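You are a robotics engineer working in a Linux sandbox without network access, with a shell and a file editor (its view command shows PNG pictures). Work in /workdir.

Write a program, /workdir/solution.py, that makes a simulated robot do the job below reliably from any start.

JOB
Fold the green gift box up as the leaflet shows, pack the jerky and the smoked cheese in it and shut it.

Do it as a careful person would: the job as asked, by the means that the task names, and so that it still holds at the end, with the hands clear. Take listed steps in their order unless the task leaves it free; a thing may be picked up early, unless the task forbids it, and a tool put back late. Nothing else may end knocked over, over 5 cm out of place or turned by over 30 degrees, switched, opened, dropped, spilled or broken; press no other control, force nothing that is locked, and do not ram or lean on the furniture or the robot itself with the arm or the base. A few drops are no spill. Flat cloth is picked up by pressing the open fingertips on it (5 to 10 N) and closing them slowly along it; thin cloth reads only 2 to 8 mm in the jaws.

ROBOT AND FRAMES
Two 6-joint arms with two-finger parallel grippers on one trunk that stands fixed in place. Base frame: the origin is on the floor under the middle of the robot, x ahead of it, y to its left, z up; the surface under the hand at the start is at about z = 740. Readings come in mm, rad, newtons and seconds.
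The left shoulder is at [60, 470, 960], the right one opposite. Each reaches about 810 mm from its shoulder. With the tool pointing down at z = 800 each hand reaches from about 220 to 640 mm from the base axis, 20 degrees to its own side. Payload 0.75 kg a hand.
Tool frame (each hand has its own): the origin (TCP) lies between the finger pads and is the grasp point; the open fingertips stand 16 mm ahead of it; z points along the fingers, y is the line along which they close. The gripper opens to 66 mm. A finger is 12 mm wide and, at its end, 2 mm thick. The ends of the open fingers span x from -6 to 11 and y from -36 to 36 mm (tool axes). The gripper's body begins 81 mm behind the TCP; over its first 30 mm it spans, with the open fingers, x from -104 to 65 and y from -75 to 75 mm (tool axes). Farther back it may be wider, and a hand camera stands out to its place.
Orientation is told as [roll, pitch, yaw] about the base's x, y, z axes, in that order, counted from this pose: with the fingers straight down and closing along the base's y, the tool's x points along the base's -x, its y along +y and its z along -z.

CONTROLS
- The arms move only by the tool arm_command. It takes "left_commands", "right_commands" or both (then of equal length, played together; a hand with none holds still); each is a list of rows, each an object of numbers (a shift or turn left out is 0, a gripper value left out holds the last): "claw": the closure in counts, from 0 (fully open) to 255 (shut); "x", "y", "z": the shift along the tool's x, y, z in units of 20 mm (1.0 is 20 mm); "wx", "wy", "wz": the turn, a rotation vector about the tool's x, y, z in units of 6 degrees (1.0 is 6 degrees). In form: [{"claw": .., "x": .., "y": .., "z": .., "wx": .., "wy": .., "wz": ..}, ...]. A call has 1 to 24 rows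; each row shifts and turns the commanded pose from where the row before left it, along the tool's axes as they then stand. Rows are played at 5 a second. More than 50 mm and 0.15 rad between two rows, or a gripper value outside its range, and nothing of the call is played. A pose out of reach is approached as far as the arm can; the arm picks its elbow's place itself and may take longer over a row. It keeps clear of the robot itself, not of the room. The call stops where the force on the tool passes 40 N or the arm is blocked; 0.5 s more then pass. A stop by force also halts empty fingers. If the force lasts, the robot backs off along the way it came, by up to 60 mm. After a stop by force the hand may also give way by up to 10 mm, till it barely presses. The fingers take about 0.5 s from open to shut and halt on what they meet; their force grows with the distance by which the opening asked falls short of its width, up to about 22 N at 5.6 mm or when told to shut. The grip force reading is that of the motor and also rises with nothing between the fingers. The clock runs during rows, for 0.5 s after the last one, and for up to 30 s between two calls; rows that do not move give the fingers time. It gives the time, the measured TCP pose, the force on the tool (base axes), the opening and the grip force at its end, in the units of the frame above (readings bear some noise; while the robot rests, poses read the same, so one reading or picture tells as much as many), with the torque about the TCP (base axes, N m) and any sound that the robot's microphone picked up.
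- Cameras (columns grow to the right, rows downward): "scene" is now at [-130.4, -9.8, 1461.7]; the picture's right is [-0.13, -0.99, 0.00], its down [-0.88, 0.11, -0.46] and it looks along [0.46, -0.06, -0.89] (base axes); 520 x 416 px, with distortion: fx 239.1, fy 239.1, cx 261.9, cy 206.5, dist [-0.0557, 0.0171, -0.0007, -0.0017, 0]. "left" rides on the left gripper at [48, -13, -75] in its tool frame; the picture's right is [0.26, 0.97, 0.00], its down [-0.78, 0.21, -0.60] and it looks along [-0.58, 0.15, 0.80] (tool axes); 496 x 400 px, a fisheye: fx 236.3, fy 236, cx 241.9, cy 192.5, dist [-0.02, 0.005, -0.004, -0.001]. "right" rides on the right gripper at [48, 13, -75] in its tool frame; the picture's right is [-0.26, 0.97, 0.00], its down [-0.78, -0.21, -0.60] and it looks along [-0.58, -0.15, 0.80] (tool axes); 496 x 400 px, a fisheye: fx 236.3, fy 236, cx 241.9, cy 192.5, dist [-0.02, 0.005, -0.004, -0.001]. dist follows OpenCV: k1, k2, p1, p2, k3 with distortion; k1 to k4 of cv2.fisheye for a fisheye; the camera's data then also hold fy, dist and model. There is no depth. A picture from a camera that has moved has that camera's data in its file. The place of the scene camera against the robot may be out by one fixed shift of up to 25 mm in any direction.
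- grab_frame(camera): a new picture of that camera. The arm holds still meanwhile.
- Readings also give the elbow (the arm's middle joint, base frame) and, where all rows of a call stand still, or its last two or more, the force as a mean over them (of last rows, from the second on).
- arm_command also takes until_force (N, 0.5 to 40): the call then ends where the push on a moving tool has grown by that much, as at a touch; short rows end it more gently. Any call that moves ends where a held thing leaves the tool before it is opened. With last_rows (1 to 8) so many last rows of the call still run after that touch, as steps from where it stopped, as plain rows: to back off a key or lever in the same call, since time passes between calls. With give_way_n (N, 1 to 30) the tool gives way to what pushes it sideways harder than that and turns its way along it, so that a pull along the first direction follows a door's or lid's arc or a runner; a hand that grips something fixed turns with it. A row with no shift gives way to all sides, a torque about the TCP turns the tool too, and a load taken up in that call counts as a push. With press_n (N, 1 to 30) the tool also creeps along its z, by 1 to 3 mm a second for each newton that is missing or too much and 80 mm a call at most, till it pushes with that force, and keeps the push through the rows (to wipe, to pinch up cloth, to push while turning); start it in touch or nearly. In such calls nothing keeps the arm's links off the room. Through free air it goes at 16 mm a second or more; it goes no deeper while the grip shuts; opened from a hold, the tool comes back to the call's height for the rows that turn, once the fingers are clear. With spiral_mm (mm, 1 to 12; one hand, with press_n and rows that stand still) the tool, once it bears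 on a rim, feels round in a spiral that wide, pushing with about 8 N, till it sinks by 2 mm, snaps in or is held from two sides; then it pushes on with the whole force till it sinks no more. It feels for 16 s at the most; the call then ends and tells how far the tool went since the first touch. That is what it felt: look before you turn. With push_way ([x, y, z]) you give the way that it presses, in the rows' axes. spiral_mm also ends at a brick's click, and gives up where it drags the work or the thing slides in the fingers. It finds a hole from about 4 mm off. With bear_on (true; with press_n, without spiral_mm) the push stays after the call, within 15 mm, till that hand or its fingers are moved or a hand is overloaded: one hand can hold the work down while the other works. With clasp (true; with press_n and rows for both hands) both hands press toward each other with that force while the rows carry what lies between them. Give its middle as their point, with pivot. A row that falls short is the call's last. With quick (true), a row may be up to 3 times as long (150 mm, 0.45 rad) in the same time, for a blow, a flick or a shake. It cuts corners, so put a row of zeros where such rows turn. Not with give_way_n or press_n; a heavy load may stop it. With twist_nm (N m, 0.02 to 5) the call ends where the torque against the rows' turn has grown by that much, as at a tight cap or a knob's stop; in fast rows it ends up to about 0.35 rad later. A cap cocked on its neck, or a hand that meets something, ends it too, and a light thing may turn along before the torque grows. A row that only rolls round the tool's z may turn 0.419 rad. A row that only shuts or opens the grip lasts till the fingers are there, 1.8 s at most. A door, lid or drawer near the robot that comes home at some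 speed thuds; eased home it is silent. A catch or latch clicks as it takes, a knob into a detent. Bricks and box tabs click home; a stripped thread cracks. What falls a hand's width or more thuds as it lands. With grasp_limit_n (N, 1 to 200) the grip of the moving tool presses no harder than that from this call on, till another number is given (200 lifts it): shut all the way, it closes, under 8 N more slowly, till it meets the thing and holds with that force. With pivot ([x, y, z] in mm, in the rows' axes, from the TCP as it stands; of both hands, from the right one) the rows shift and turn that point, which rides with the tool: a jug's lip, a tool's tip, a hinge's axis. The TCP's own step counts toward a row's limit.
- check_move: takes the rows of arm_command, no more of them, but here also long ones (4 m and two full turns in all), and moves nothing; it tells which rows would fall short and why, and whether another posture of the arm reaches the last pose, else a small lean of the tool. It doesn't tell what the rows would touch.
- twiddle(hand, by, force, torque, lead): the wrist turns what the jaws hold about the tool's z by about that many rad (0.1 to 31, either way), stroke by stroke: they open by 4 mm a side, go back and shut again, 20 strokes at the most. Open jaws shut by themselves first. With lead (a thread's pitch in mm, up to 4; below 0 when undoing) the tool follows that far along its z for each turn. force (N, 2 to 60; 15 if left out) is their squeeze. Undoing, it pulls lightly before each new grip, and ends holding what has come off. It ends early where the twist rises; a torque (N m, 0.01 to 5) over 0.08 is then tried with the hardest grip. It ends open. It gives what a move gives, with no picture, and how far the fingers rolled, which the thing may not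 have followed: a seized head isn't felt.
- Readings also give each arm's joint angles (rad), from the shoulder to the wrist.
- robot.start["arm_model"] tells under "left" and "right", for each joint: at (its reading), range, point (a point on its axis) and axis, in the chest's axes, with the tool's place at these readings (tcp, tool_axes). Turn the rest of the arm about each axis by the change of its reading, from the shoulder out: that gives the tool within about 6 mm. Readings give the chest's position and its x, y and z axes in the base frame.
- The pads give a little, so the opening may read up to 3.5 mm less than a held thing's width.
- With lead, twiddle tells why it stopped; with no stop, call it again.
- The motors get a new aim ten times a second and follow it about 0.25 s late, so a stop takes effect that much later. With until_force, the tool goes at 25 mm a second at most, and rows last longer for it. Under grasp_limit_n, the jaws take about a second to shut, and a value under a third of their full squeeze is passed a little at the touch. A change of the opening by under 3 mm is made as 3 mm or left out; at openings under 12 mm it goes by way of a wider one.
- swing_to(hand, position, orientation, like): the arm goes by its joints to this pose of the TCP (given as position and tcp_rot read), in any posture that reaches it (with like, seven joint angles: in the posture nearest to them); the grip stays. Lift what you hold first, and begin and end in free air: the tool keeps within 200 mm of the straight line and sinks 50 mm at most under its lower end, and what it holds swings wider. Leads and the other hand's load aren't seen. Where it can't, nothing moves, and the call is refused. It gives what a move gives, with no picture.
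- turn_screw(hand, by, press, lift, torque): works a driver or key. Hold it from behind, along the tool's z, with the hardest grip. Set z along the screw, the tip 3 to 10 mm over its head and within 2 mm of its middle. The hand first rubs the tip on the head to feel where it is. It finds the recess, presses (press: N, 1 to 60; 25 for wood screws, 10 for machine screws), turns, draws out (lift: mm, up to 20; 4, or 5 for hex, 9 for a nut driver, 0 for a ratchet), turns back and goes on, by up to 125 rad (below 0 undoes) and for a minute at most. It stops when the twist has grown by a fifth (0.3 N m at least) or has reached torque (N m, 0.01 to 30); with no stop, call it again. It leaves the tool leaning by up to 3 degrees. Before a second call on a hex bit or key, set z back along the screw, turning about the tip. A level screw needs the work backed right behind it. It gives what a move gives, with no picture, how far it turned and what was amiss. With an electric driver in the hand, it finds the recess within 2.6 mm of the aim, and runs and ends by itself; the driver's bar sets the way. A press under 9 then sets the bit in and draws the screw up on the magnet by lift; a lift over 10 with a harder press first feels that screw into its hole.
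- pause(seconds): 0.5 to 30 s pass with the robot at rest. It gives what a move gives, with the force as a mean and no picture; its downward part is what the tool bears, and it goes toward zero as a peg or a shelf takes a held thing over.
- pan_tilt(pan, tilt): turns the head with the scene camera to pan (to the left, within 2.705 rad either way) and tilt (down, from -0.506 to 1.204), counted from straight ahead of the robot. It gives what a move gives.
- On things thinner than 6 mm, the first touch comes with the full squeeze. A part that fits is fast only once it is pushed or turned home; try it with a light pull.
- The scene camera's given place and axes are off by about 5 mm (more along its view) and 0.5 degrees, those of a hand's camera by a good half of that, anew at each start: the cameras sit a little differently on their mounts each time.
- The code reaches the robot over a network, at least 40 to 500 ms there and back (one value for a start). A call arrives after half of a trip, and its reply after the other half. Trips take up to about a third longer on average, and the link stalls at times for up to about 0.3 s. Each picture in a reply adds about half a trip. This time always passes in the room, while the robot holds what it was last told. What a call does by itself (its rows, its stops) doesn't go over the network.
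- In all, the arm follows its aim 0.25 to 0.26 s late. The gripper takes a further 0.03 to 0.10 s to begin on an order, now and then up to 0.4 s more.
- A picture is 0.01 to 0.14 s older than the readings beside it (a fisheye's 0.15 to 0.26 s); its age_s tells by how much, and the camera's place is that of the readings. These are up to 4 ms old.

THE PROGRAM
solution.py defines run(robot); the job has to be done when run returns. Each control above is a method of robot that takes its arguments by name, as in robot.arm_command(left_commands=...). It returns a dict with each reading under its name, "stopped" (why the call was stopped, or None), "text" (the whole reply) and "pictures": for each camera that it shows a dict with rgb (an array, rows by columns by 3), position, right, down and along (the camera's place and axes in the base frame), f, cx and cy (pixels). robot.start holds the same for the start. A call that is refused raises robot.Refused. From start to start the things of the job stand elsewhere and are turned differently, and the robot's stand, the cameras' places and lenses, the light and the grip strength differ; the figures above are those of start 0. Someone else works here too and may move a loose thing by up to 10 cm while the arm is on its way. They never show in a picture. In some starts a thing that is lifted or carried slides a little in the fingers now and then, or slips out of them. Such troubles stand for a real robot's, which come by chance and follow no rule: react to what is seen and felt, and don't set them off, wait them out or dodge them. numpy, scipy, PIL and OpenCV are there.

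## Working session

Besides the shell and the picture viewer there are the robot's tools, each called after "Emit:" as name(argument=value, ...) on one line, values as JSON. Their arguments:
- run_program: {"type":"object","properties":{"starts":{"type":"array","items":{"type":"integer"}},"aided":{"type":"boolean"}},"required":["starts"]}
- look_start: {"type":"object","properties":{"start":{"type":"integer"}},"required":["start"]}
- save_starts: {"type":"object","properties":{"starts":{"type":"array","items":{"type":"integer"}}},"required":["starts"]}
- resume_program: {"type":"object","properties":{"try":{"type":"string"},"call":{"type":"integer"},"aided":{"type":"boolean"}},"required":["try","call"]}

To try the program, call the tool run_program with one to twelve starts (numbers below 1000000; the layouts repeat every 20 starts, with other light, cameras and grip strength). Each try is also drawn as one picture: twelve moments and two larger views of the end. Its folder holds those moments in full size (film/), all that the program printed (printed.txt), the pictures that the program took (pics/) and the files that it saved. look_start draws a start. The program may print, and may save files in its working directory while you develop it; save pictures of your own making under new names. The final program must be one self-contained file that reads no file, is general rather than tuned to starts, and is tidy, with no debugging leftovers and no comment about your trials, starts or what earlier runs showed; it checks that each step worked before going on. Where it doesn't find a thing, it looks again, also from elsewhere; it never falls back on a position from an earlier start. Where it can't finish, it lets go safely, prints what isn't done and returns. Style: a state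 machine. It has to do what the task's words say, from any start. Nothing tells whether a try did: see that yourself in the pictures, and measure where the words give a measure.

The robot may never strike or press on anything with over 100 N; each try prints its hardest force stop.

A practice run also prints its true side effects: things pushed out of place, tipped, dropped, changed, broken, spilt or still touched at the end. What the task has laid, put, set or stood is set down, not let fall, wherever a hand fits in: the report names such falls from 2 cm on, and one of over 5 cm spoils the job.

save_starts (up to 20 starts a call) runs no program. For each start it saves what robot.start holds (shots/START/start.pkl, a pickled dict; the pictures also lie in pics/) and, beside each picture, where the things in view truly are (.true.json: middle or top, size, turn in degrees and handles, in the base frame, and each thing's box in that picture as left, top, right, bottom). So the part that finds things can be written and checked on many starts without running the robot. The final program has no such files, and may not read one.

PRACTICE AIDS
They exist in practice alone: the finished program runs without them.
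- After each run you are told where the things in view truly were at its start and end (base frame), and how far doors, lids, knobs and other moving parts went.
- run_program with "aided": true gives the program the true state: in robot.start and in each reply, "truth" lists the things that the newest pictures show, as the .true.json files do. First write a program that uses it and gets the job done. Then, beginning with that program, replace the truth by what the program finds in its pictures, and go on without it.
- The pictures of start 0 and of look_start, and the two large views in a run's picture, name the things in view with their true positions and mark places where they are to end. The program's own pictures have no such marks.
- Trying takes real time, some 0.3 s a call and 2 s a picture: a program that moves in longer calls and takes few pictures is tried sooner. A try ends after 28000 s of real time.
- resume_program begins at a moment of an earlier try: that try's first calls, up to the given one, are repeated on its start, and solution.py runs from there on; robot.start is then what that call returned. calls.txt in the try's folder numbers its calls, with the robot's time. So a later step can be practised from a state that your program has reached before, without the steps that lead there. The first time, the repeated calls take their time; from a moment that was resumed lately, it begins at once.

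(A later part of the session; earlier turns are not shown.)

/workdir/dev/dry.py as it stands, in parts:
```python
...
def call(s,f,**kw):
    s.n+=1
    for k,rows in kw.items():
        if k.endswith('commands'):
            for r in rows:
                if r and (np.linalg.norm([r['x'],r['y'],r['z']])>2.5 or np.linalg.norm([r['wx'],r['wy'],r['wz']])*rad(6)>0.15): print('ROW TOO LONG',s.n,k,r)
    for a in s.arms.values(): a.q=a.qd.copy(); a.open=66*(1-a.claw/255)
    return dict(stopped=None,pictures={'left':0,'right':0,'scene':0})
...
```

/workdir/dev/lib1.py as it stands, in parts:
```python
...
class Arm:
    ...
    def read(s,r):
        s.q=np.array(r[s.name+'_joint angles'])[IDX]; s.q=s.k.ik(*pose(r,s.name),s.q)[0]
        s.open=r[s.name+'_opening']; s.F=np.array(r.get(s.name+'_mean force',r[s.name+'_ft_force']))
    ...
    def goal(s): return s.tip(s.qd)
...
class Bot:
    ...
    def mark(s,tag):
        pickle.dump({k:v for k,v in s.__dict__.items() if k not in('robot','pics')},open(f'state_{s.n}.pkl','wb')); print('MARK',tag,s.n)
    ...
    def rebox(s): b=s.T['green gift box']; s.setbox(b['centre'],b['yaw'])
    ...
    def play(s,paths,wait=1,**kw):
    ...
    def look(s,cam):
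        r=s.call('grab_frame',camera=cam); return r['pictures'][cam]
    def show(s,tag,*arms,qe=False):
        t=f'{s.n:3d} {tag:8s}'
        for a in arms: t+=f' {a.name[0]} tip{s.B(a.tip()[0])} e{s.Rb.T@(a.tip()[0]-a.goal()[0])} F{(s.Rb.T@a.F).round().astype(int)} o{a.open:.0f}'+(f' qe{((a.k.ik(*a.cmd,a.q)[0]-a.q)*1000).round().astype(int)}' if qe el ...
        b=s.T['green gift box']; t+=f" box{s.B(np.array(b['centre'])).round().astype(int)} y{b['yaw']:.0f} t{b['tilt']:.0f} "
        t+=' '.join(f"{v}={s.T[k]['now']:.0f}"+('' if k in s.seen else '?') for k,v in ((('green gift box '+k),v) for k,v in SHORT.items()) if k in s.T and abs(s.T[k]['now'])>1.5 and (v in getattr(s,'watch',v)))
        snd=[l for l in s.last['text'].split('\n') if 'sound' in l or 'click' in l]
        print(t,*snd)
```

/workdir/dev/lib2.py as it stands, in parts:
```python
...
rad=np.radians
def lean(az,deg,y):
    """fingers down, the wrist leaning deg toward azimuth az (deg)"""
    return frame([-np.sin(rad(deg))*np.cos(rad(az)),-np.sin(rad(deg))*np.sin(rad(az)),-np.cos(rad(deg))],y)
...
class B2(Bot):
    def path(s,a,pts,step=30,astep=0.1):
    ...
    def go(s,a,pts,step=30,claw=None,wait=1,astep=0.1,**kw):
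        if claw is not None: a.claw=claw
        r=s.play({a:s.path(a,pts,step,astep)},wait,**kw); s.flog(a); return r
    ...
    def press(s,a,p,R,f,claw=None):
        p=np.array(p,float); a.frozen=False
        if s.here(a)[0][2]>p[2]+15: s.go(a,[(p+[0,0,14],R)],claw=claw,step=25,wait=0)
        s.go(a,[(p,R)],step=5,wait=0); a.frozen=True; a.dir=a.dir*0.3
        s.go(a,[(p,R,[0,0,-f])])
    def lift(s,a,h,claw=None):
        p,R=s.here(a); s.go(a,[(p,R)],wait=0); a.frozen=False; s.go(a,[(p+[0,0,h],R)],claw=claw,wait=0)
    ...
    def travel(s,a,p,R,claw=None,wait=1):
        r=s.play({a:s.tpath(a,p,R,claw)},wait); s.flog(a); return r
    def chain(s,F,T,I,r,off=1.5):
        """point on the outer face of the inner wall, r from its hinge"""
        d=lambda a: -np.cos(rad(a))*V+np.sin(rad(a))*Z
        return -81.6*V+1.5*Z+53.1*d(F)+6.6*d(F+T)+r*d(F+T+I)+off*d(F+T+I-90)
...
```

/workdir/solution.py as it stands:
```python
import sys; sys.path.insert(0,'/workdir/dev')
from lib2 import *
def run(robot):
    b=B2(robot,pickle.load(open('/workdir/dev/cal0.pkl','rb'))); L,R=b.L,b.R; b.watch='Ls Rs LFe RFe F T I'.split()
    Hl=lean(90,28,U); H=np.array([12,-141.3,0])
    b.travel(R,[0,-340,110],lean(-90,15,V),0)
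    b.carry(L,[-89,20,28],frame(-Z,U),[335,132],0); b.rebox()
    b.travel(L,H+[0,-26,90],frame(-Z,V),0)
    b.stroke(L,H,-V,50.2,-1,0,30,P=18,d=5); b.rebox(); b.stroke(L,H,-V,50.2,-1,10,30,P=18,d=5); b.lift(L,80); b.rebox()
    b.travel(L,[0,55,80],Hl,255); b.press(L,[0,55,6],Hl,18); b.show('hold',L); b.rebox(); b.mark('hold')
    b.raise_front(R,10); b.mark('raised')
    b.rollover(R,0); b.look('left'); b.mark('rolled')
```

```bash
cd /workdir && cat dev/dry.py dev/clear.py dev/cam.py dev/mont.py dev/an4.py dev/an5.py dev/cal0.py; ls start0/pics
```

```text
import sys,importlib.util; sys.path.insert(0,'/workdir/dev')
import lib2,lib1
from lib2 import *
os.makedirs('/tmp/dry',exist_ok=True); os.chdir('/tmp/dry')
class Fake:
    Refused=RuntimeError
    def __init__(s): s.start={'clock':1}
def call(s,f,**kw):
    s.n+=1
    for k,rows in kw.items():
        if k.endswith('commands'):
            for r in rows:
                if r and (np.linalg.norm([r['x'],r['y'],r['z']])>2.5 or np.linalg.norm([r['wx'],r['wy'],r['wz']])*rad(6)>0.15): print('ROW TOO LONG',s.n,k,r)
    for a in s.arms.values(): a.q=a.qd.copy(); a.open=66*(1-a.claw/255)
    return dict(stopped=None,pictures={'left':0,'right':0,'scene':0})
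Bot.call=call; Bot.rebox=lambda s:None; Bot.mark=lambda s,t:print('MARK',t,s.n); Bot.show=lambda s,*a,**k:None; B2.flog=lambda s,a:None
sp=importlib.util.spec_from_file_location('sol','/workdir/solution.py'); m=importlib.util.module_from_spec(sp); sp.loader.exec_module(m); m.run(Fake())
import numpy as np
def hand_pts(op):
    P=[(x,y,z) for x in np.linspace(-104,65,8) for y in np.linspace(-75,75,7) for z in (-97,-127,-160) if not(x<-60 and abs(y)>51)]
    for s in(1,-1):
        for z,t,x0,x1 in((0,2,-5,6),(-20,11,-7,12),(-45,23,-10,25),(-71,35,-15,45),(-97,35,-15,50)):
            P+=[(x,s*(op/2+y),z) for x in(x0,x1) for y in(0,t)]
    return np.array(P,float)
def dist(Q,p,R,op):
    q=(Q-p)@R
    def box(lo,hi): return np.linalg.norm(np.maximum(np.maximum(np.array(lo)-q,q-np.array(hi)),0),axis=1).min()
    return min(box([-60,-75,-170],[65,75,-97]),box([-104,-51,-170],[65,51,-97]),box([-15,-op/2-35,-97],[48,op/2+35,-60]),box([-9,-op/2-20,-60],[25,op/2+20,-25]),box([-6,-op/2-6,-25],[10,op/2+6,0]))
def clear(A,B):
    PA=hand_pts(A[2])@A[1].T+A[0]; PB=hand_pts(B[2])@B[1].T+B[0]
    return min(dist(PA,*B),dist(PB,*A)),PA,PB
import numpy as np, cv2
def project(pic, P):
    P=np.asarray(P,float); sh=P.shape[:-1]
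    d=P.reshape(-1,3)-np.array(pic['position'])
    x,y,z=d@np.array(pic['right']),d@np.array(pic['down']),d@np.array(pic['along'])
    k=pic['dist']
    if pic['model']=='fisheye':
        r=np.hypot(x,y)+1e-9; t=np.arctan2(r,z); t2=t*t
        s=t*(1+t2*(k[0]+t2*(k[1]+t2*(k[2]+t2*k[3]))))/r
        a,b=x*s,y*s
        a=np.where(t<1.4,a,1e3)
    else:
        zz=np.maximum(z,1e-3); a,b=x/zz,y/zz; r2=a*a+b*b
        s=1+r2*(k[0]+r2*(k[1]+r2*k[4]))
        a,b=a*s+2*k[2]*a*b+k[3]*(r2+2*a*a), b*s+k[2]*(r2+2*b*b)+2*k[3]*a*b
    return np.stack([pic['f']*a+pic['cx'],pic['fy']*b+pic['cy']],-1).reshape(sh+(2,))
def top(pic,x0=50,x1=850,y0=-700,y1=700,res=3,z=741):
    X,Y=np.meshgrid(np.arange(x1,x0,-res),np.arange(y1,y0,-res),indexing='ij')
    uv=project(pic,np.stack([X,Y,np.full(X.shape,z)],-1)).astype(np.float32)
    return cv2.remap(pic['rgb'],uv[...,0],uv[...,1],cv2.INTER_LINEAR)
import sys,glob,cv2,numpy as np,os
run=sys.argv[1] if len(sys.argv)>1 and sys.argv[1]!='-' else sorted(glob.glob('runs/*'))[-1]
if not os.path.isdir(run): run=glob.glob(f'runs/{run}_*')[0]
sel=sys.argv[2] if len(sys.argv)>2 else ':'
cols=int(sys.argv[3]) if len(sys.argv)>3 else 3
sc=float(sys.argv[4]) if len(sys.argv)>4 else 1
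F=[f for f in sorted(glob.glob(run+'/pics/*.png')) if not os.path.basename(f).startswith('000')]
F=eval('F['+sel+']') if ':' in sel else [F[int(i)] for i in sel.split(',')]
ims=[]
for f in F:
    im=cv2.imread(f)
    if 'scene' in f:
        import json; sys.path.insert(0,'/workdir/dev'); from cam import project
        j=json.load(open(f[:-3]+'json')); u,v=project(j,[350,50,790.]); u=int(np.clip(u-124,0,520-248)); v=int(np.clip(v-110,0,216))
        im=cv2.resize(im[v:v+200,u:u+248],(496,400),interpolation=cv2.INTER_CUBIC)
    else: im=im[::-1,::-1]
    im=(255*(im/255.)**0.75).astype(np.uint8)
    im=cv2.resize(im,None,fx=sc,fy=sc,interpolation=cv2.INTER_CUBIC if sc>=1 else cv2.INTER_AREA)
    cv2.putText(im,os.path.basename(f)[:-4],(5,20),0,.6,(0,0,255),2); ims.append(im)
while len(ims)%cols: ims.append(ims[0]*0)
cv2.imwrite('v.png',np.vstack([np.hstack(ims[i:i+cols]) for i in range(0,len(ims),cols)]))
import sys; sys.path.insert(0,'/workdir/dev')
from lib0 import *
from cam import *
from scipy.ndimage import map_coordinates, gaussian_filter
np.set_printoptions(precision=1,suppress=True,linewidth=200)
HALF=[(0,-191.5),(30,-191.5),(30,-194),(62,-194),(62,-191.5),(81.5,-191.5),(84,-137),None,(90,-137),(128,-137),(138,-119),(138,-78),(139.7,-78),(139.7,78),(138,78),(138,119),(128,137),(90,137),None,(90,142),(103,151),(115,168),(126.5,190),(126.5,265),(84,280),None,(76.5,289),(65,331),(0,331)]
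def samples():
    P=[];N=[]
    for sg in (1,-1):
        for a,b in zip(HALF[:-1],HALF[1:]):
            if a is None or b is None: continue
            a=np.array(a,float);b=np.array(b,float);L=np.linalg.norm(b-a)
            if L<8: continue
            n=np.array([(b-a)[1],-(b-a)[0]])/L
            for t in np.arange(3,L-2,4): P.append((a+(b-a)*t/L)*[sg,1]);N.append(n*[sg,1])
    return np.array(P),np.array(N)
P2,N2=samples()
def moved(pic,x):
    q=dict(pic);Q=Rot.from_rotvec(x[3:]).as_matrix()
    q['position']=np.array(pic['position'])+x[:3]
    for k in('right','down','along'): q[k]=Q@np.array(pic[k])
    return q
def fit(pic,c,yaw):
    Rb=Rot.from_euler('z',yaw).as_matrix()
    rgb=gaussian_filter(pic['rgb'].astype(float),(0.7,0.7,0)); 
    g=(rgb[...,1]-rgb[...,0]); lum=rgb.max(-1)
    x=np.zeros(6); N=np.c_[N2,0*N2[:,0]]@Rb.T
    for it,rad in enumerate([30,25,20,14,10,7,5,4,3,3]):
        q=moved(pic,x)
        P=np.c_[P2,0*P2[:,0]]@Rb.T+[c[0],c[1],740]
        P[:,2]+=np.where(((q['position']-P)*N).sum(1)>0,0,2.9)
        uv=project(q,P); t=project(q,P+np.cross([0,0,1],N))-uv; n=np.c_[t[:,1],-t[:,0]]; n/=np.linalg.norm(n,axis=1)[:,None]+1e-9
        n*=np.sign(((project(q,P+N)-uv)*n).sum(1))[:,None]
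        s=np.arange(-rad-3,rad+3.1,0.5); S=uv[:,None]+n[:,None]*s[None,:,None]
        G=map_coordinates(g,[S[...,1],S[...,0]],order=1,cval=0); Lm=map_coordinates(lum,[S[...,1],S[...,0]],order=1,cval=0)
        D=(G[:,4:-8]-G[:,8:-4])*((G[:,:-12]>12)&(G[:,12:]<-12)&(Lm[:,12:]>80))
        D*=np.exp(-0.5*(s[6:-6]/rad)**2)[None]**0.3
        j=D.argmax(1);ok=D.max(1)>10
        w=np.maximum(D-0.6*D.max(1)[:,None],0)*(np.abs(np.arange(D.shape[1])[None]-j[:,None])<5); d=(w*s[6:-6]).sum(1)/(w.sum(1)+1e-9)
        J=np.stack([((project(moved(pic,x+e),P)-uv)*n).sum(1)/e.sum() for e in np.diag([.1]*3+[1e-3]*3)],1)
        dx=np.zeros(6); Pr=np.diag([1/15.**2]*3+[1/0.08**2]*3)*(10 if it<3 else 1)
        for k in range(6):
            w=ok/(1+((d-J@dx)/(rad/5))**2)
            dx=np.linalg.solve((J.T*w)@J+Pr,(J.T*w)@d-Pr@x)
        x+=dx
    res=(d-J@dx)[ok]
    return x,ok.sum(),np.median(np.abs(res)),np.linalg.inv((J.T*w)@J+Pr)
if __name__=='__main__':
    log=pickle.load(open('runs/004_start0/log.pkl','rb'))
    yaw=np.radians(1.15);c=np.array([337.8,15.6,742.9])
    out=[];stack=[];s=3.0
    U,V=np.meshgrid(np.arange(160,-160,-1/s),np.arange(350,-215,-1/s),indexing='ij')
    P=np.stack([c[0]+U*np.cos(yaw)-V*np.sin(yaw),c[1]+U*np.sin(yaw)+V*np.cos(yaw),0*U+c[2]],-1)
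    acc=np.zeros(U.shape+(3,));W=np.zeros(U.shape)
    for k,h,cc,r in log[1:]:
        if k=='pause': last=r
        if k!='pic' or h=='scene': continue
        pic=r['pictures'][h]; r=last; x,n,m,C=fit(pic,c,yaw); q=moved(pic,x)
        p,R=pose(r,h); Q=Rot.from_rotvec(x[3:]).as_matrix()
        dt=q['position']+Q@(p-pic['position'])-p
        if len(out)%2==0: print(h[0],n,round(m,2),'dtcp',dt,'rot base',np.degrees(x[3:]),'rot tool',np.degrees(R.T@x[3:]),'sd',np.sqrt(np.diag(C))[:3])
        out.append((h,r,x,C,n,m))
        uv=project(q,P).astype(np.float32); im=cv2.remap(pic['rgb'],uv[...,0],uv[...,1],cv2.INTER_CUBIC).astype(float)
        ok=cv2.erode((cv2.morphologyEx((pic['rgb'][...,1]>70).astype(np.uint8),cv2.MORPH_CLOSE,np.ones((5,5)))),np.ones((7,7)))
        d=q['position']-P; dist=np.linalg.norm(d,axis=-1)
        w=cv2.remap(ok,uv[...,0],uv[...,1],cv2.INTER_NEAREST)*(d[...,2]/dist)**6/dist**4*1e8*(m<0.4)*(n>80)
        acc+=im*w[...,None];W+=w
    pickle.dump(out,open('fit004.pkl','wb'))
    im=(acc/(W[...,None]+1e-12)).clip(0,255).astype(np.uint8)[:,:,::-1].copy()
    cv2.imwrite('mosaic.png',im)
    for sg in(1,-1):
        for a in HALF:
            if a: cv2.circle(im,(int(round((350-a[1])*s)),int(round((160-sg*a[0])*s))),2,(0,0,255),-1)
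    cv2.imwrite('v.png',im)
import sys; sys.path.insert(0,'/workdir/dev')
from lib0 import *
np.set_printoptions(precision=2,suppress=True,linewidth=200)
out=pickle.load(open('fit004.pkl','rb'))
log=pickle.load(open('runs/004_start0/log.pkl','rb'))
K={h:Kin(log[0][3]['arm_model'][h]) for h in('left','right')}
pics=[r['pictures'][h] for k,h,c,r in log[1:] if k=='pic' and h!='scene']
def sk(a): return np.array([[0,-a[2],a[1]],[a[2],0,-a[0]],[-a[1],a[0],0]])
for hand in K:
  for model in (['base'],['base','cam'],['joint','cam'],['joint','cam','shift'],['joint','cam','base'],['base','cam','lash'],['base','cam','lin'],['base','cam','joint','lash']):
    A=[];b=[];AA=[];bb=[];qp=K[hand].at
    for (h,r,x,C,n,m),pic in zip(out,pics):
        if h!=hand: continue
        q=np.array(r[h+'_joint angles'])[IDX];p,R,J,P=K[h].fk(q,True)
        d=np.array(pic['position'])-p
        T=np.eye(6);T[:3,3:]=-sk(d)
        B={'base':T*([10]*3+[.05]*3),'shift':T[:,:3]*50,'joint':T@J*0.05,'cam':np.kron(np.eye(2),R)*([3]*3+[.006]*3),'lash':T@J*np.sign(q-qp)*0.005,'lin':np.hstack([T*([3]*3+[.01]*3)*(p[i]-[338,0,840][i])/100 for i in range(3)])}
        qp=q
        a=np.hstack([B[k] for k in model]); L=np.linalg.cholesky(np.linalg.inv(C*0.3+np.diag([.3**2]*3+[.001**2]*3))).T
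        A.append(L@a);b.append(L@x);AA.append(np.linalg.inv(T)@a);bb.append(np.linalg.inv(T)@x)
    A=np.vstack(A);b=np.hstack(b)
    th=np.linalg.solve(A.T@A+np.eye(A.shape[1]),A.T@b)
    res=np.array([y-a@th for a,y in zip(AA,bb)]);res[:,3:]*=57.3
    print(hand,model,'chi',np.sqrt(np.mean((A@th-b)**2)).round(2),res.std(0), th if len(th)<25 else '')
import sys,glob; sys.path.insert(0,'/workdir/dev')
from lib0 import *
np.set_printoptions(precision=3,suppress=True,linewidth=200)
out=pickle.load(open('fit004.pkl','rb'))
log=pickle.load(open('runs/004_start0/log.pkl','rb'))
l5=pickle.load(open('runs/005_start0/log.pkl','rb'))
K={h:Kin(log[0][3]['arm_model'][h]) for h in('left','right')}
pics=[r['pictures'][h] for k,h,c,r in log[1:] if k=='pic' and h!='scene']
def sk(a): return np.array([[0,-a[2],a[1]],[a[2],0,-a[0]],[-a[1],a[0],0]])
cal={}
for hand in K:
    A=[];b=[]
    S=np.r_[[.04]*6,[3]*3,[.006]*3,[3]*3]
    for (h,r,x,C,n,m),pic in zip(out,pics):
        if h!=hand: continue
        q=np.array(r[h+'_joint angles'])[IDX];p,R,J,P=K[h].fk(q,True)
        T=np.eye(6);T[:3,3:]=-sk(np.array(pic['position'])-p)
        a=np.hstack([T@J,np.kron(np.eye(2),R),T[:,:3]]); L=np.linalg.cholesky(np.linalg.inv(C+np.diag([.7**2]*3+[.002**2]*3))).T
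        A.append(L@a);b.append(L@x)
    r=[r for k,C,r in l5 if k=='press'][5]
    q=np.array(r[hand+'_joint angles'])[IDX];p,R,J,P=K[hand].fk(q,True)
    A.append(np.r_[J[2],np.zeros(6),0,0,1][None]/0.4);b.append([(758.9-p[2])/0.4])
    A=np.vstack(A)*S;b=np.hstack(b)
    th=np.linalg.solve(A.T@A+np.eye(A.shape[1]),A.T@b)
    print(hand,th*S,np.sqrt(np.mean((A@th-b)**2)),(A@th-b)[-1]); cal[hand]=th*S
pickle.dump(cal,open('dev/cal0.pkl','wb'))
000_left.json
000_left.png
000_right.json
000_right.png
000_scene.json
000_scene.png
```

View /workdir/start0/pics/000_scene.png

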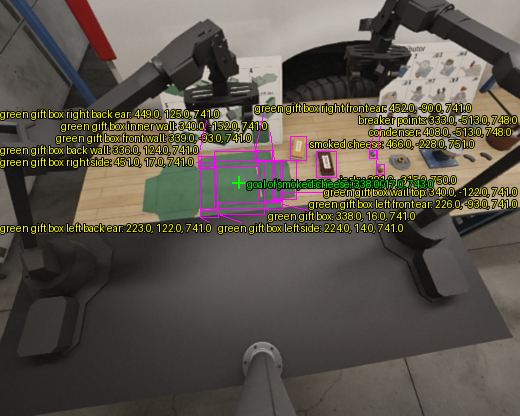

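```bash
cd /workdir && sed -i 's/b.travel(R,\[0,-340,110\],lean(-90,15,V),0)/b.travel(R,[0,-400,130],lean(-90,15,V),0)/' solution.py && python3 dev/dry.py
```

```text
MARK hold 139
MARK raised 145
CLEAR call 158 hands 11 table 61
CLEAR call 159 hands 11 table 61
CLEAR call 161 hands 11 table 61
CLEAR call 162 hands 11 table 61
CLEAR call 163 hands 11 table 61
MARK rolled 164
```

Emit:
resume_program(try="021_start0", call=111, aided=true)

```text
start 0: the program ran to its end; ended at 336 s after 53 calls; force stops 0; side effects: jerky box is still touched; picture: runs/024_start0/film.png
truly, at the start (base frame, mm): green gift box middle [338.0, 16.0, 741.0], turned 1.0 degrees; jerky middle [381.0, -315.0, 750.0], turned 174.0 degrees; green gift box inside top [338.0, 17.0, 743.0], turned 1.0 degrees; smoked cheese middle [466.0, -228.0, 751.0], turned 161.0 degrees; green gift box left side middle [224.0, 14.0, 741.0], turned to -0.0 degrees (shut 90.0, open 0.0); green gift box back wall middle [336.0, 124.0, 741.0], turned to -0.0 degrees (shut 90.0, open 0.0); green gift box left back ear middle [223.0, 122.0, 741.0], turned to 0.0 degrees (shut 90.0, open 0.0); green gift box front wall middle [339.0, -93.0, 741.0], turned to -0.0 degrees (shut 90.0, open 0.0); green gift box left front ear middle [226.0, -93.0, 741.0], turned to -0.0 degrees (shut 90.0, open 0.0); condenser middle [408.0, -513.0, 748.0], turned -90.0 degrees; green gift box wall top middle [340.0, -122.0, 741.0], turned to -0.0 degrees (shut 90.0, open 0.0); breaker points middle [333.0, -513.0, 748.0], turned -90.0 degrees; green gift box right side middle [451.0, 17.0, 741.0], turned to -0.0 degrees (shut 90.0, open 0.0); green gift box inner wall middle [340.0, -152.0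, 741.0], turned to -0.0 degrees (shut 90.0, open 0.0); green gift box right back ear middle [449.0, 125.0, 741.0], turned to 0.0 degrees (shut 90.0, open 0.0); green gift box right front ear middle [452.0, -90.0, 741.0], turned to -0.0 degrees (shut 90.0, open 0.0)
truly, at the end (base frame, mm): green gift box middle [333.0, 144.0, 741.0], turned -1.0 degrees; jerky middle [381.0, -315.0, 750.0], turned 174.0 degrees; green gift box inside top [333.0, 146.0, 743.0], turned -1.0 degrees; smoked cheese middle [466.0, -228.0, 751.0], turned 161.0 degrees; green gift box inner wall middle [332.0, 62.0, 805.0], turned to 11.2 degrees (shut 90.0, open 0.0); green gift box back wall middle [335.0, 252.0, 742.0], turned to 0.0 degrees (shut 90.0, open 0.0); green gift box wall top middle [331.0, 37.0, 789.0], turned to 77.8 degrees (shut 90.0, open 0.0); green gift box right back ear middle [407.0, 227.0, 778.0], turned to 78.0 degrees (shut 90.0, open 0.0); green gift box front wall middle [331.0, 49.0, 764.0], turned to 58.8 degrees (shut 90.0, open 0.0); green gift box left back ear middle [262.0, 230.0, 778.0], turned to 76.6 degrees (shut 90.0, open 0.0); green gift box right front ear middle [404.0, 70.0, 778.0], turned to 100.3 degrees (shut 90.0, open 0.0); green gift box left front ear middle [260.0, 72.0, 778.0], turned to 100.3 degrees (shut 90.0, open 0.0); green gift box right side middle [432.0, 142.0, 765.0], turned to 63.9 degrees (shut 90.0, open 0.0); green gift box left side middle [235.0, 146.0, 765.0], turned to 63.9 degrees (shut 90.0, open 0.0); green gift box lid middle [337.0, 355.0, 742.0], turned to -0.0 degrees (shut 90.0, open 0.0); green gift box right lid wing middle [440.0, 356.0, 742.0], turned to 0.1 degrees (shut 90.0, open 0.0)
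truly, parts that move: green gift box left side turns from 90 (shut) to 0 (open) degrees: -0 at the start, -0 to 89.5 on the way, 63.9 at the end; green gift box back wall turns from 90 (shut) to 0 (open) degrees: -0 at the start, -0 to 0.3 on the way, 0 at the end; green gift box left back ear turns from 90 (shut) to 0 (open) degrees: 0 at the start, 0 to 76.9 on the way, 76.6 at the end; green gift box front wall turns from 90 (shut) to 0 (open) degrees: -0 at the start, -0.1 to 107.9 on the way, 58.8 at the end; green gift box left front ear turns from 90 (shut) to 0 (open) degrees: -0 at the start, -0 to 171.7 on the way, 100.3 at the end; green gift box wall top turns from 90 (shut) to 0 (open) degrees: -0 at the start, -0.1 to 132.6 on the way, 77.8 at the end; green gift box right side turns from 90 (shut) to 0 (open) degrees: -0 at the start, -0 to 78.3 on the way, 63.9 at the end; green gift box inner wall turns from 90 (shut) to 0 (open) degrees: -0 at the start, -0 to 28.8 on the way, 11.2 at the end
 1] y-1 t0 Ls=78 Rs=76 LFe=76 RFe=74 I=9?
MARK hold 139
141 pre      r tip[  13.8 -173.7    8.3] e[ 3.8 -3.7 -0.7] F[ -9 -12   6] o66 box[0 0 1] y-1 t0 Ls=78 Rs=76 LFe=76 RFe=74 I=9
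142 raise    r tip[   9.8 -150.8   31.6] e[-0.2 -1.8 -6.4] F[-1 -4 -6] o66 box[0 0 1] y-1 t0 Ls=78 Rs=76 LFe=76 RFe=74 F=6 T=5 I=15
144 raise    r tip[ 15.2 -68.5  80.6] e[ 5.2 -1.6 -2.9] F[-2 -8  3] o66 box[0 1 1] y-1 t0 Ls=74 Rs=73 LFe=84 RFe=83 F=72 T=4 I=14
145 off      r tip[  15.  -164.6   71.6] e[ 5.  -3.7 -3.9] F[ 6  7 -5] o66 box[0 1 1] y-1 t0 Ls=74 Rs=73 LFe=77 RFe=77 F=37 I=11
MARK raised 145
147 pre      r tip[   1.1 -169.1   44.2] e[ 1.1 -1.7 -2.7] F[-5 -8  2] o0 box[0 1 1] y-1 t0 Ls=74 Rs=73 LFe=77 RFe=77 F=33 I=10
148 over     r tip[   1.1 -146.8   68.8] e[ 1.1 -1.2 -4.1] F[ 0 -2 -6] o0 box[0 1 1] y-1 t0 Ls=74 Rs=73 LFe=77 RFe=77 F=45 I=11
149 over     r tip[   0.9 -128.4   77. ] e[ 0.9  0.1 -2.9] F[-6 -9  4] o30 box[0 1 1] y-1 t0 Ls=73 Rs=72 LFe=79 RFe=79 F=61 T=4 I=14
150 over     r tip[   2.7 -109.    70. ] e[ 2.7 -2.1 -2.8] F[ -5 -10   4] o49 box[0 1 1] y-1 t0 Ls=73 Rs=72 LFe=85 RFe=85 F=78 T=5 I=15
151 over     r tip[  2.6 -80.   61.3] e[ 2.6 -2.8 -2.4] F[ -5 -12   6] o47 box[0 1 1] y-1 t0 Ls=73 Rs=72 LFe=110 RFe=109 F=96 T=9 I=19
152 over     r tip[  2.9 -64.5  50.8] e[ 2.9 -0.2  0.8] F[ -7 -14   6] o50 box[0 1 1] y-1 t0 Ls=68 Rs=69 LFe=143 RFe=147 F=105 T=35 I=25
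154 over     r tip[  3.2 -58.2  46.1] e[ 3.2  6.  10.7] F[ -6 -13  10] o44 box[0 1 1] y-1 t0 Ls=66 Rs=66 LFe=155 RFe=155 F=108 T=51 I=24
155 over     r tip[  3.2 -62.   32.3] e[3.2 6.8 9.1] F[-5 -8  8] o32 box[0 1 1] y-1 t0 Ls=64 Rs=64 LFe=172 RFe=172 F=105 T=104 I=22
157 over     r tip[  3.1 -64.6  33.5] e[ 3.1 10.1 15.7] F[-3 -3 12] o20 box[0 1 1] y-1 t0 Ls=64 Rs=64 LFe=170 RFe=170 F=99 T=125 I=12
CLEAR call 158 hands 11 table 61
158 over     r tip[  3.1 -67.   34.9] e[ 3.1 10.  17.9] F[ -6 -11  14] o18 box[0 1 1] y-1 t0 Ls=64 Rs=64 LFe=169 RFe=169 F=96 T=132 I=8
CLEAR call 159 hands 11 table 61
159 squeeze  r tip[  3.1 -67.1  34.9] e[ 3.1  9.9 17.9] F[ -6 -10  14] o18 box[0 1 1] y-1 t0 Ls=64 Rs=64 LFe=169 RFe=169 F=96 T=133 I=8
CLEAR call 161 hands 11 table 61
161 open     r tip[  2.7 -73.3  20. ] e[2.7 3.7 3. ] F[0 0 6] o40 box[0 1 1] y-1 t0 Ls=64 Rs=64 LFe=161 RFe=161 F=76 T=132 I=18
CLEAR call 162 hands 11 table 61
CLEAR call 163 hands 11 table 61
163 off      r tip[  3.7 -74.5  86.4] e[3.7 2.5 9.4] F[-3 -5  2] o40 box[0 1 1] y-1 t0 Ls=64 Rs=64 LFe=106 RFe=106 F=59 T=79 I=11
MARK rolled 164
```

```bash
cd /workdir && head -20 runs/024_start0/printed.txt; python3 dev/mont.py - : 3
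```

```text
115 pinch    l tip[-90.9  20.5  29.6] e[-1.9  0.5  1.6] F[0 0 3] o2 box[-3  0  1] y-1 t0 Ls=90 Rs=78 LFe=76 RFe=77
117 carry    l tip[-89.2  19.9  30.4] e[-0.2 -0.1  2.4] F[-3  6  3] o2 box[-1  0  2] y0 t0 Ls=89 Rs=78 LFe=76 RFe=77
119 off      l tip[-88.8  18.5  81.1] e[ 0.2 -1.5  3.2] F[ 0 -1 -6] o66 box[-1  0  2] y0 t0 Ls=78 Rs=78 LFe=76 RFe=77
123 press    l tip[  10.9 -169.9    2.1] e[-1.1 -0.6  0.3] F[-5  9 16] o66 box[0 0 2] y0 t0 Ls=78 Rs=78 LFe=76 RFe=77
124 close    l tip[  11.  -165.4    2.4] e[-1.  -1.5  0.4] F[ 4 -8 16] o55 box[ 0 -1  2] y0 t0 Ls=78 Rs=78 LFe=76 RFe=77
125 roll     l tip[  10.2 -159.9   17.7] e[-1.8 -0.4  1.3] F[ 6 -7 14] o54 box[0 0 2] y0 t0 Ls=78 Rs=78 LFe=76 RFe=76 T=12 I=22
127 open     l tip[  11.2 -172.1   11.7] e[-0.8 -2.8  1.8] F[-9 18  3] o66 box[0 3 2] y0 t0 Ls=78 Rs=78 LFe=76 RFe=76 I=5
129 press    l tip[  10.1 -171.2    2.3] e[-1.9 -1.9  0.5] F[  6 -13  14] o66 box[0 0 2] y0 t0 Ls=78 Rs=78 LFe=76 RFe=76 I=5
130 close    l tip[  10.2 -165.     2.5] e[-1.8 -1.6  0.5] F[ 4 -9 15] o53 box[0 0 2] y0 t0 Ls=78 Rs=78 LFe=76 RFe=76 I=5
131 roll     l tip[   7.5 -159.4   17.1] e[-4.5 -0.6  1.1] F[ 5 -7 13] o48 box[0 4 2] y-1 t0 Ls=78 Rs=77 LFe=76 RFe=76 T=8 I=29
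133 open     l tip[  11.3 -171.4   12.2] e[-0.7 -2.1  2.4] F[-9 17  2] o66 box[-1  8  2] y-1 t0 Ls=78 Rs=76 LFe=76 RFe=74 I=9
139 hold     l tip[ 2.  52.5  7. ] e[ 2.  -2.5  1. ] F[-2  0 11] o0 box[0 0 1] y-1 t0 Ls=78 Rs=76 LFe=76 RFe=74 I=9?
MARK hold 139
141 pre      r tip[  13.8 -173.7    8.3] e[ 3.8 -3.7 -0.7] F[ -9 -12   6] o66 box[0 0 1] y-1 t0 Ls=78 Rs=76 LFe=76 RFe=74 I=9
142 raise    r tip[   9.8 -150.8   31.6] e[-0.2 -1.8 -6.4] F[-1 -4 -6] o66 box[0 0 1] y-1 t0 Ls=78 Rs=76 LFe=76 RFe=74 F=6 T=5 I=15
144 raise    r tip[ 15.2 -68.5  80.6] e[ 5.2 -1.6 -2.9] F[-2 -8  3] o66 box[0 1 1] y-1 t0 Ls=74 Rs=73 LFe=84 RFe=83 F=72 T=4 I=14
145 off      r tip[  15.  -164.6   71.6] e[ 5.  -3.7 -3.9] F[ 6  7 -5] o66 box[0 1 1] y-1 t0 Ls=74 Rs=73 LFe=77 RFe=77 F=37 I=11
MARK raised 145
147 pre      r tip[   1.1 -169.1   44.2] e[ 1.1 -1.7 -2.7] F[-5 -8  2] o0 box[0 1 1] y-1 t0 Ls=74 Rs=73 LFe=77 RFe=77 F=33 I=10
148 over     r tip[   1.1 -146.8   68.8] e[ 1.1 -1.2 -4.1] F[ 0 -2 -6] o0 box[0 1 1] y-1 t0 Ls=74 Rs=73 LFe=77 RFe=77 F=45 I=11
```

View /workdir/v.png

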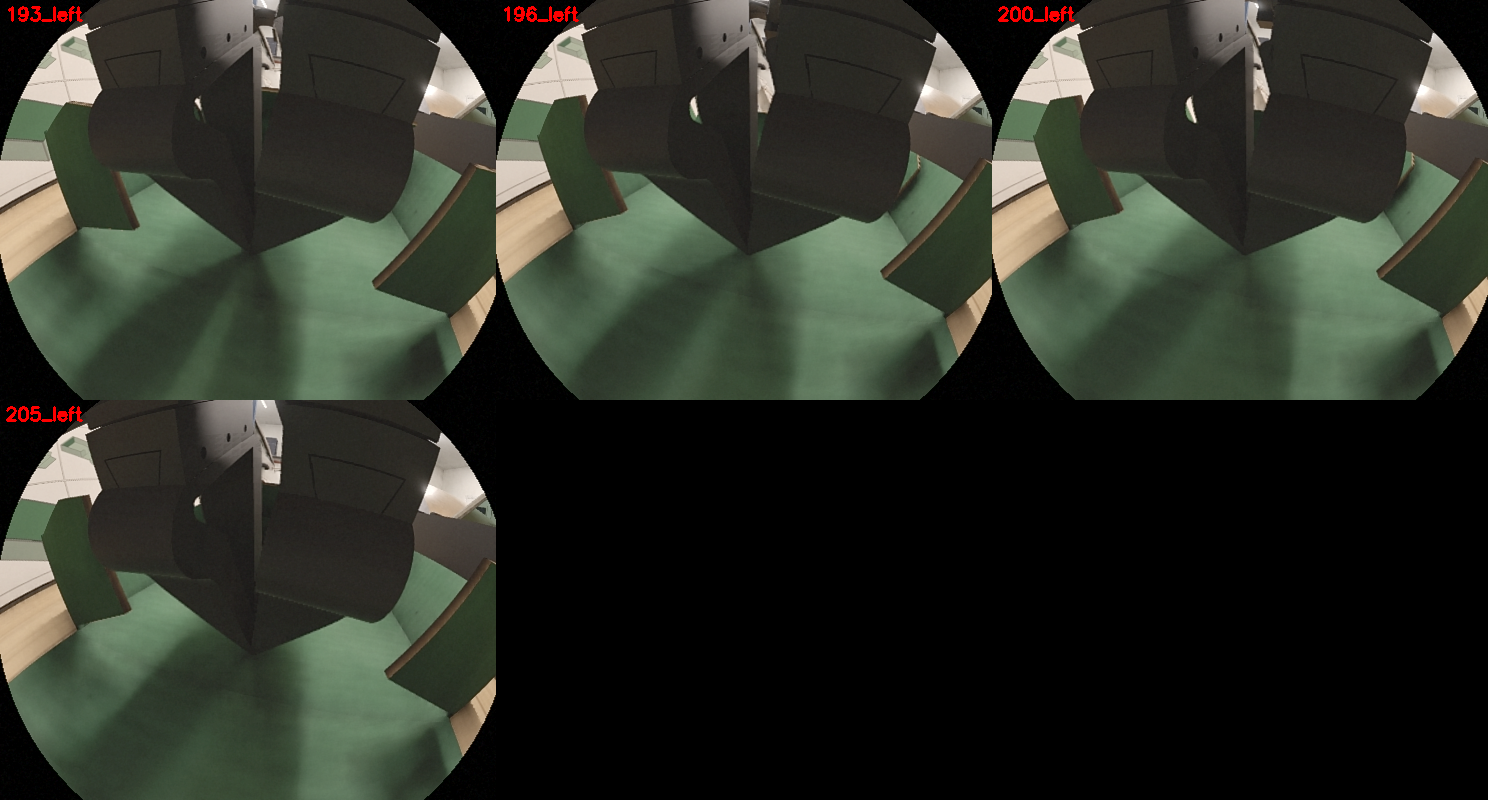

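```bash
cd /workdir
cat >> dev/lib2.py <<'E'
    def plough(s,a,u,hold=3,ln=33):
        O=lean(-90,ln,V); H=np.array([u,-141.3,0]); Lp=50.2
        def P(al):
            t=rad(al); n=np.sin(t)*V+np.cos(t)*Z; f=np.interp(al,[8,20,90,135],[2,3,3,4])
            if al<=90: return (H-(Lp*np.cos(t)+2)*V+max(1.5,Lp*np.sin(t)-np.interp(al,[8,60],[7,14]))*Z,O,f*V)
            return (H+(Lp-14)*(-np.cos(t)*V+np.sin(t)*Z)+3*Z-3*n,O,f*n)
        s.travel(a,H+[0,-66,50],O,255); s.go(a,[(H+[0,-64,14],O),(H+[0,-61,1.5],O)],step=10); s.show('pre',a)
        s.go(a,[P(x) for x in (8,16,26,38)],step=6); s.show('plough',a)
        s.go(a,[P(x) for x in np.linspace(50,90,4)],step=10); s.show('plough',a)
        s.go(a,[P(x) for x in np.linspace(100,150,5)],step=10); s.call('pause',seconds=hold); s.show('plough',a)
        s.go(a,[P(x)[:2] for x in (120,90)]+[(H+[0,-25,70],O)],step=15); s.show('back',a)
    def hoist(s,a,u):
        def P(F,d,back=0): O=lean(-90,90-d,V); return (u*U+s.chain(F,0,d-F,18,0)-back*O[:,2],O)
        s.travel(a,*P(0,80,50),80); s.go(a,[P(0,80)]); a.claw=255; s.play({a:[a.goal()]*4},grasp_limit_n=15); s.show('pinch',a)
        s.go(a,[P(F,min(100,80+F)) for F in (10,20,30,40,48)],step=10,wait=5); s.show('hoist',a)
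        s.go(a,[P(F,100) for F in (35,22)],step=10,wait=0); a.claw=0; s.play({a:[a.goal()]*3}); s.show('open',a)
    def curl(s,a,u,r=40):
        def C(v,z,ln,g,f=0): O=lean(-90,ln,V); return (np.array([u,v,z])+g/2*O[:,1],O,f*V,255*(1-g/66))
        s.go(a,[C(-158,30,15,66),C(-152,5,36,66)],step=12); s.show('pre',a)
        s.go(a,[C(-125,10,40,66,1),C(-108,28,42,66,1.5)],step=10); s.show('raise',a)
        s.go(a,[C(-96,42,44,66,2),C(-89,46,44,66,2)],step=10); s.show('raise',a)
        for F,T,I,ln in [(82,2,78,42),(84,15,90,34),(85,35,92,27),(86,55,92,20),(87,72,92,12),(88,84,90,5),(90,90,88,0)]:
            y=lean(-90,ln,V)[:,1]; A=s.chain(F,T,I,r); n=-np.sin(rad(F))*V-np.cos(rad(F))*Z
            g=(1.5-(A+81.6*V-1.5*Z)@n)/(-y@n); o=A-g*y
            s.go(a,[C(o[1],o[2],ln,g,1 if T<50 else 0)],step=6); s.show('over',a)
        a.claw=255; s.play({a:[a.goal()]*4},grasp_limit_n=200); s.show('squeeze',a); s.look('right')
        a.claw=100; s.play({a:[a.goal()]*3}); s.show('open',a); s.lift(a,70); s.show('off',a)
E
cat > solution.py <<'E'
import sys; sys.path.insert(0,'/workdir/dev')
from lib2 import *
def run(robot):
    b=B2(robot,pickle.load(open('/workdir/dev/cal0.pkl','rb'))); L,R=b.L,b.R; b.watch='Ls Rs LFe RFe F T I'.split()
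    Hl=lean(90,28,U); Hf=lean(90,33,V)
    b.lift(L,80); b.travel(L,[0,-105,85],Hf,255); b.press(L,[0,-105,4],Hf,18); b.show('hold',L); b.rebox()
    b.plough(R,0); b.lift(L,80); b.rebox()
    b.travel(L,[0,60,80],Hl,255); b.press(L,[0,60,6],Hl,18); b.show('hold',L); b.rebox(); b.mark('hooked')
    b.hoist(R,0); b.mark('hoisted')
    b.curl(R,0); b.look('right'); b.mark('rolled')
E
echo "024_start0 139" > dev/resume.txt; python3 dev/dry.py
```

```text
CLEAR call 150 hands 0 table 45
CLEAR call 152 hands 9 table 45
MARK hooked 158
MARK hoisted 164
CLEAR call 174 hands 16 table 61
CLEAR call 175 hands 16 table 61
CLEAR call 177 hands 16 table 61
CLEAR call 178 hands 16 table 61
CLEAR call 179 hands 16 table 61
MARK rolled 180
```

```bash
cd /workdir && sed -i 's/np.linspace(100,150,5)\],step=10); s.call/np.linspace(100,142,5)],step=10); s.call/' dev/lib2.py && sed -i 's/\[0,-105,85\]/[0,-101,85]/; s/\[0,-105,4\]/[0,-101,4]/' solution.py && python3 dev/dry.py
```

```text
CLEAR call 150 hands 7 table 45
CLEAR call 152 hands 20 table 45
MARK hooked 158
MARK hoisted 164
CLEAR call 174 hands 16 table 61
CLEAR call 175 hands 16 table 61
CLEAR call 177 hands 16 table 61
CLEAR call 178 hands 16 table 61
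CLEAR call 179 hands 16 table 61
MARK rolled 180
```

Emit:
resume_program(try="024_start0", call=139, aided=true)

```text
start 0: the program crashed; ended at 343 s after 22 calls; force stops 1, the hardest at 40 N; side effects: jerky box is still touched; picture: runs/025_start0/film.png
truly, at the start (base frame, mm): green gift box middle [338.0, 16.0, 741.0], turned 1.0 degrees; jerky middle [381.0, -315.0, 750.0], turned 174.0 degrees; green gift box inside top [338.0, 17.0, 743.0], turned 1.0 degrees; smoked cheese middle [466.0, -228.0, 751.0], turned 161.0 degrees; green gift box left side middle [224.0, 14.0, 741.0], turned to -0.0 degrees (shut 90.0, open 0.0); green gift box back wall middle [336.0, 124.0, 741.0], turned to -0.0 degrees (shut 90.0, open 0.0); green gift box left back ear middle [223.0, 122.0, 741.0], turned to 0.0 degrees (shut 90.0, open 0.0); green gift box front wall middle [339.0, -93.0, 741.0], turned to -0.0 degrees (shut 90.0, open 0.0); green gift box left front ear middle [226.0, -93.0, 741.0], turned to -0.0 degrees (shut 90.0, open 0.0); condenser middle [408.0, -513.0, 748.0], turned -90.0 degrees; green gift box wall top middle [340.0, -122.0, 741.0], turned to -0.0 degrees (shut 90.0, open 0.0); breaker points middle [333.0, -513.0, 748.0], turned -90.0 degrees; green gift box right side middle [451.0, 17.0, 741.0], turned to -0.0 degrees (shut 90.0, open 0.0); green gift box inner wall middle [340.0, -152.0, 741.0], turned to -0.0 degrees (shut 90.0, open 0.0); green gift box right back ear middle [449.0, 125.0, 741.0], turned to 0.0 degrees (shut 90.0, open 0.0); green gift box right front ear middle [452.0, -90.0, 741.0], turned to -0.0 degrees (shut 90.0, open 0.0)
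truly, at the end (base frame, mm): green gift box middle [342.0, 193.0, 741.0], turned -3.0 degrees; jerky middle [381.0, -315.0, 750.0], turned 174.0 degrees; green gift box inside top [342.0, 195.0, 743.0], turned -3.0 degrees; smoked cheese middle [466.0, -228.0, 751.0], turned 161.0 degrees; green gift box inner wall middle [333.0, 27.0, 751.0], turned to 20.8 degrees (shut 90.0, open 0.0); green gift box wall top middle [334.0, 55.0, 742.0], turned to -0.3 degrees (shut 90.0, open 0.0); green gift box back wall middle [347.0, 301.0, 741.0], turned to 0.0 degrees (shut 90.0, open 0.0); green gift box front wall middle [336.0, 85.0, 742.0], turned to 0.0 degrees (shut 90.0, open 0.0); green gift box right back ear middle [411.0, 274.0, 774.0], turned to 77.7 degrees (shut 90.0, open 0.0); green gift box left back ear middle [282.0, 282.0, 773.0], turned to 76.3 degrees (shut 90.0, open 0.0); green gift box left front ear middle [273.0, 111.0, 773.0], turned to 76.1 degrees (shut 90.0, open 0.0); green gift box right front ear middle [402.0, 104.0, 774.0], turned to 74.2 degrees (shut 90.0, open 0.0); green gift box right side middle [434.0, 188.0, 767.0], turned to 76.3 degrees (shut 90.0, open 0.0); green gift box left side middle [250.0, 198.0, 768.0], turned to 78.2 degrees (shut 90.0, open 0.0); green gift box lid middle [353.0, 404.0, 741.0], turned to -0.0 degrees (shut 90.0, open 0.0); green gift box right lid wing middle [455.0, 402.0, 742.0], turned to 0.1 degrees (shut 90.0, open 0.0)
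truly, parts that move: green gift box left side turns from 90 (shut) to 0 (open) degrees: -0 at the start, -0 to 89.5 on the way, 78.2 at the end; green gift box back wall turns from 90 (shut) to 0 (open) degrees: -0 at the start, -0 to 0.3 on the way, 0 at the end; green gift box left back ear turns from 90 (shut) to 0 (open) degrees: 0 at the start, 0 to 76.9 on the way, 76.3 at the end; green gift box front wall turns from 90 (shut) to 0 (open) degrees: -0 at the start, -0.1 to 0.3 on the way, 0 at the end; green gift box left front ear turns from 90 (shut) to 0 (open) degrees: -0 at the start, -0 to 76.6 on the way, 76.1 at the end; green gift box wall top turns from 90 (shut) to 0 (open) degrees: -0 at the start, -0.3 to 11.8 on the way, -0.3 at the end; green gift box right side turns from 90 (shut) to 0 (open) degrees: -0 at the start, -0 to 78.3 on the way, 76.3 at the end; green gift box inner wall turns from 90 (shut) to 0 (open) degrees: -0 at the start, -0 to 49 on the way, 20.8 at the end
145 hold     l tip[  -0.9 -101.7    3.5] e[-0.9 -0.7 -0.5] F[ 2 -2 13] o0 box[-1  0  2] y-1 t0 Ls=78 Rs=76 LFe=76 RFe=74 I=9
147 pre      r tip[   4.5 -204.5    1.4] e[ 4.5 -2.2 -0.1] F[-4 -8  6] o0 box[0 0 2] y-1 t0 Ls=78 Rs=76 LFe=76 RFe=74 I=9
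148 plough   r tip[  -2.4 -186.2   13.6] e[-2.4 -3.4 -6.3] F[-3 -9 -5] o0 box[0 0 2] y-1 t0 Ls=78 Rs=76 LFe=76 RFe=74 T=4 I=15
STOP stopped in row 8 (right hand): the force on the tool passed its limit at 40 N (the readings are from after the stop); the commanded pose is now the measured one
149 plough   r tip[  11.8 -164.4   31.8] e[0. 0. 0.] F[ 3  4 -2] o0 box[ 2 11  2] y3 t0 Ls=78 Rs=76 LFe=76 RFe=74 T=9 I=38
CLEAR call 150 hands 14 table 44
151 plough   r tip[   1.6 -117.9   28.9] e[ 1.6 -3.3  1.3] F[ -6 -15   8] o0 box[ 9 50  2] y-3 t0 Ls=78 Rs=76 LFe=76 RFe=74 T=6 I=49
152 back     r tip[  -0.9 -167.5   71.4] e[-0.9 -1.2  1.4] F[ 6  8 -4] o0 box[ 9 50  2] y-3 t0 Ls=78 Rs=76 LFe=76 RFe=74 I=25
158 hold     l tip[ 2.9 59.5  6.7] e[ 2.9 -0.5  0.7] F[-4  1 16] o0 box[0 0 1] y-3 t0 Ls=78 Rs=76 LFe=76 RFe=74 I=25
MARK hooked 158
161 pinch    r tip[  -0.5 -144.9   19.1] e[-0.5 -0.4 -0.1] F[ -5 -11   2] o0 box[1 0 1] y-3 t0 Ls=78 Rs=76 LFe=76 RFe=74 I=21
Traceback (most recent call last):
  File "solution.py", line 9, in run
    b.hoist(R,0); b.mark('hoisted')
    ~~~~~~~^^^^^
  File "/workdir/dev/lib2.py", line 148, in hoist
    s.go(a,[P(F,min(100,80+F)) for F in (10,20,30,40,48)],step=10,wait=5); s.show('hoist',a)
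    ~~~~^^^^^^^^^^^^^^^^^^^^^^^^^^^^^^^^^^^^^^^^^^^^^^^^^^^^^^^^^^^^^^^^^
  File "/workdir/dev/lib2.py", line 20, in go
    r=s.play({a:s.path(a,pts,step,astep)},wait,**kw); s.flog(a); return r
  File "/workdir/dev/lib1.py", line 70, in play
    for a,P in paths.items(): rows[a.name+'_commands'].append(a.row(*P[j]) if j<len(P) else {})
                                                              ~~~~~^^^^^^^
  File "/workdir/dev/lib1.py", line 24, in row
    if e>8: raise RuntimeError(f'UNREACH {s.name} {p} {e}')
            ^^^^^^^^^^^^^^^^^^^^^^^^^^^^^^^^^^^^^^^^^^^^^^^
RuntimeError: UNREACH right [333.8  55.7 774.8] 41.96520816979028
```

```bash
cd /workdir
python3 - <<'E'
s=open('dev/lib2.py').read()
a=s.index("    def plough"); b=s.index("    def hoist")
s=s[:a]+'''    def plough(s,a,u,hold=3,ln=42,g=24):
        O=lean(-90,ln,V); H=np.array([u,-141.3,0])+g/2*O[:,1]
        def P(al,r=37):
            t=rad(al); n=np.sin(t)*V+np.cos(t)*Z; f=np.interp(al,[0,20,90,135],[1,2,3,4])
            return (H+r*(-np.cos(t)*V+np.sin(t)*Z)+1.5*Z-1.5*n*min(1,al/20),O,f*n)
        s.travel(a,H+[0,-66,50],O,255*(1-g/66)); s.go(a,[(H+[0,-64,14],O),(H+[0,-61,1.5],O)],step=10); s.show('pre',a)
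        s.go(a,[P(0,42)],step=6); s.show('plough',a)
        s.go(a,[P(x) for x in np.linspace(15,90,6)],step=10); s.show('plough',a)
        s.go(a,[P(x) for x in np.linspace(100,140,4)],step=10); s.call('pause',seconds=hold); s.show('plough',a)
        s.go(a,[P(x)[:2] for x in (120,90,60)]+[(H+[0,-50,60],O)],step=15); s.show('back',a)
'''+s[b:]
s=s.replace("P(F,min(100,80+F)) for F in (10,20,30,40,48)","P(F,min(90,80+F)) for F in (10,20,30,40,45)").replace("P(F,100) for F in (35,22)","P(F,90) for F in (35,22)")
open('dev/lib2.py','w').write(s)
E
python3 dev/dry.py
```

```text
CLEAR call 150 hands 0 table 45
CLEAR call 152 hands 7 table 45
MARK hooked 158
MARK hoisted 164
CLEAR call 174 hands 16 table 61
CLEAR call 175 hands 16 table 61
CLEAR call 177 hands 16 table 61
CLEAR call 178 hands 16 table 61
CLEAR call 179 hands 16 table 61
MARK rolled 180
```

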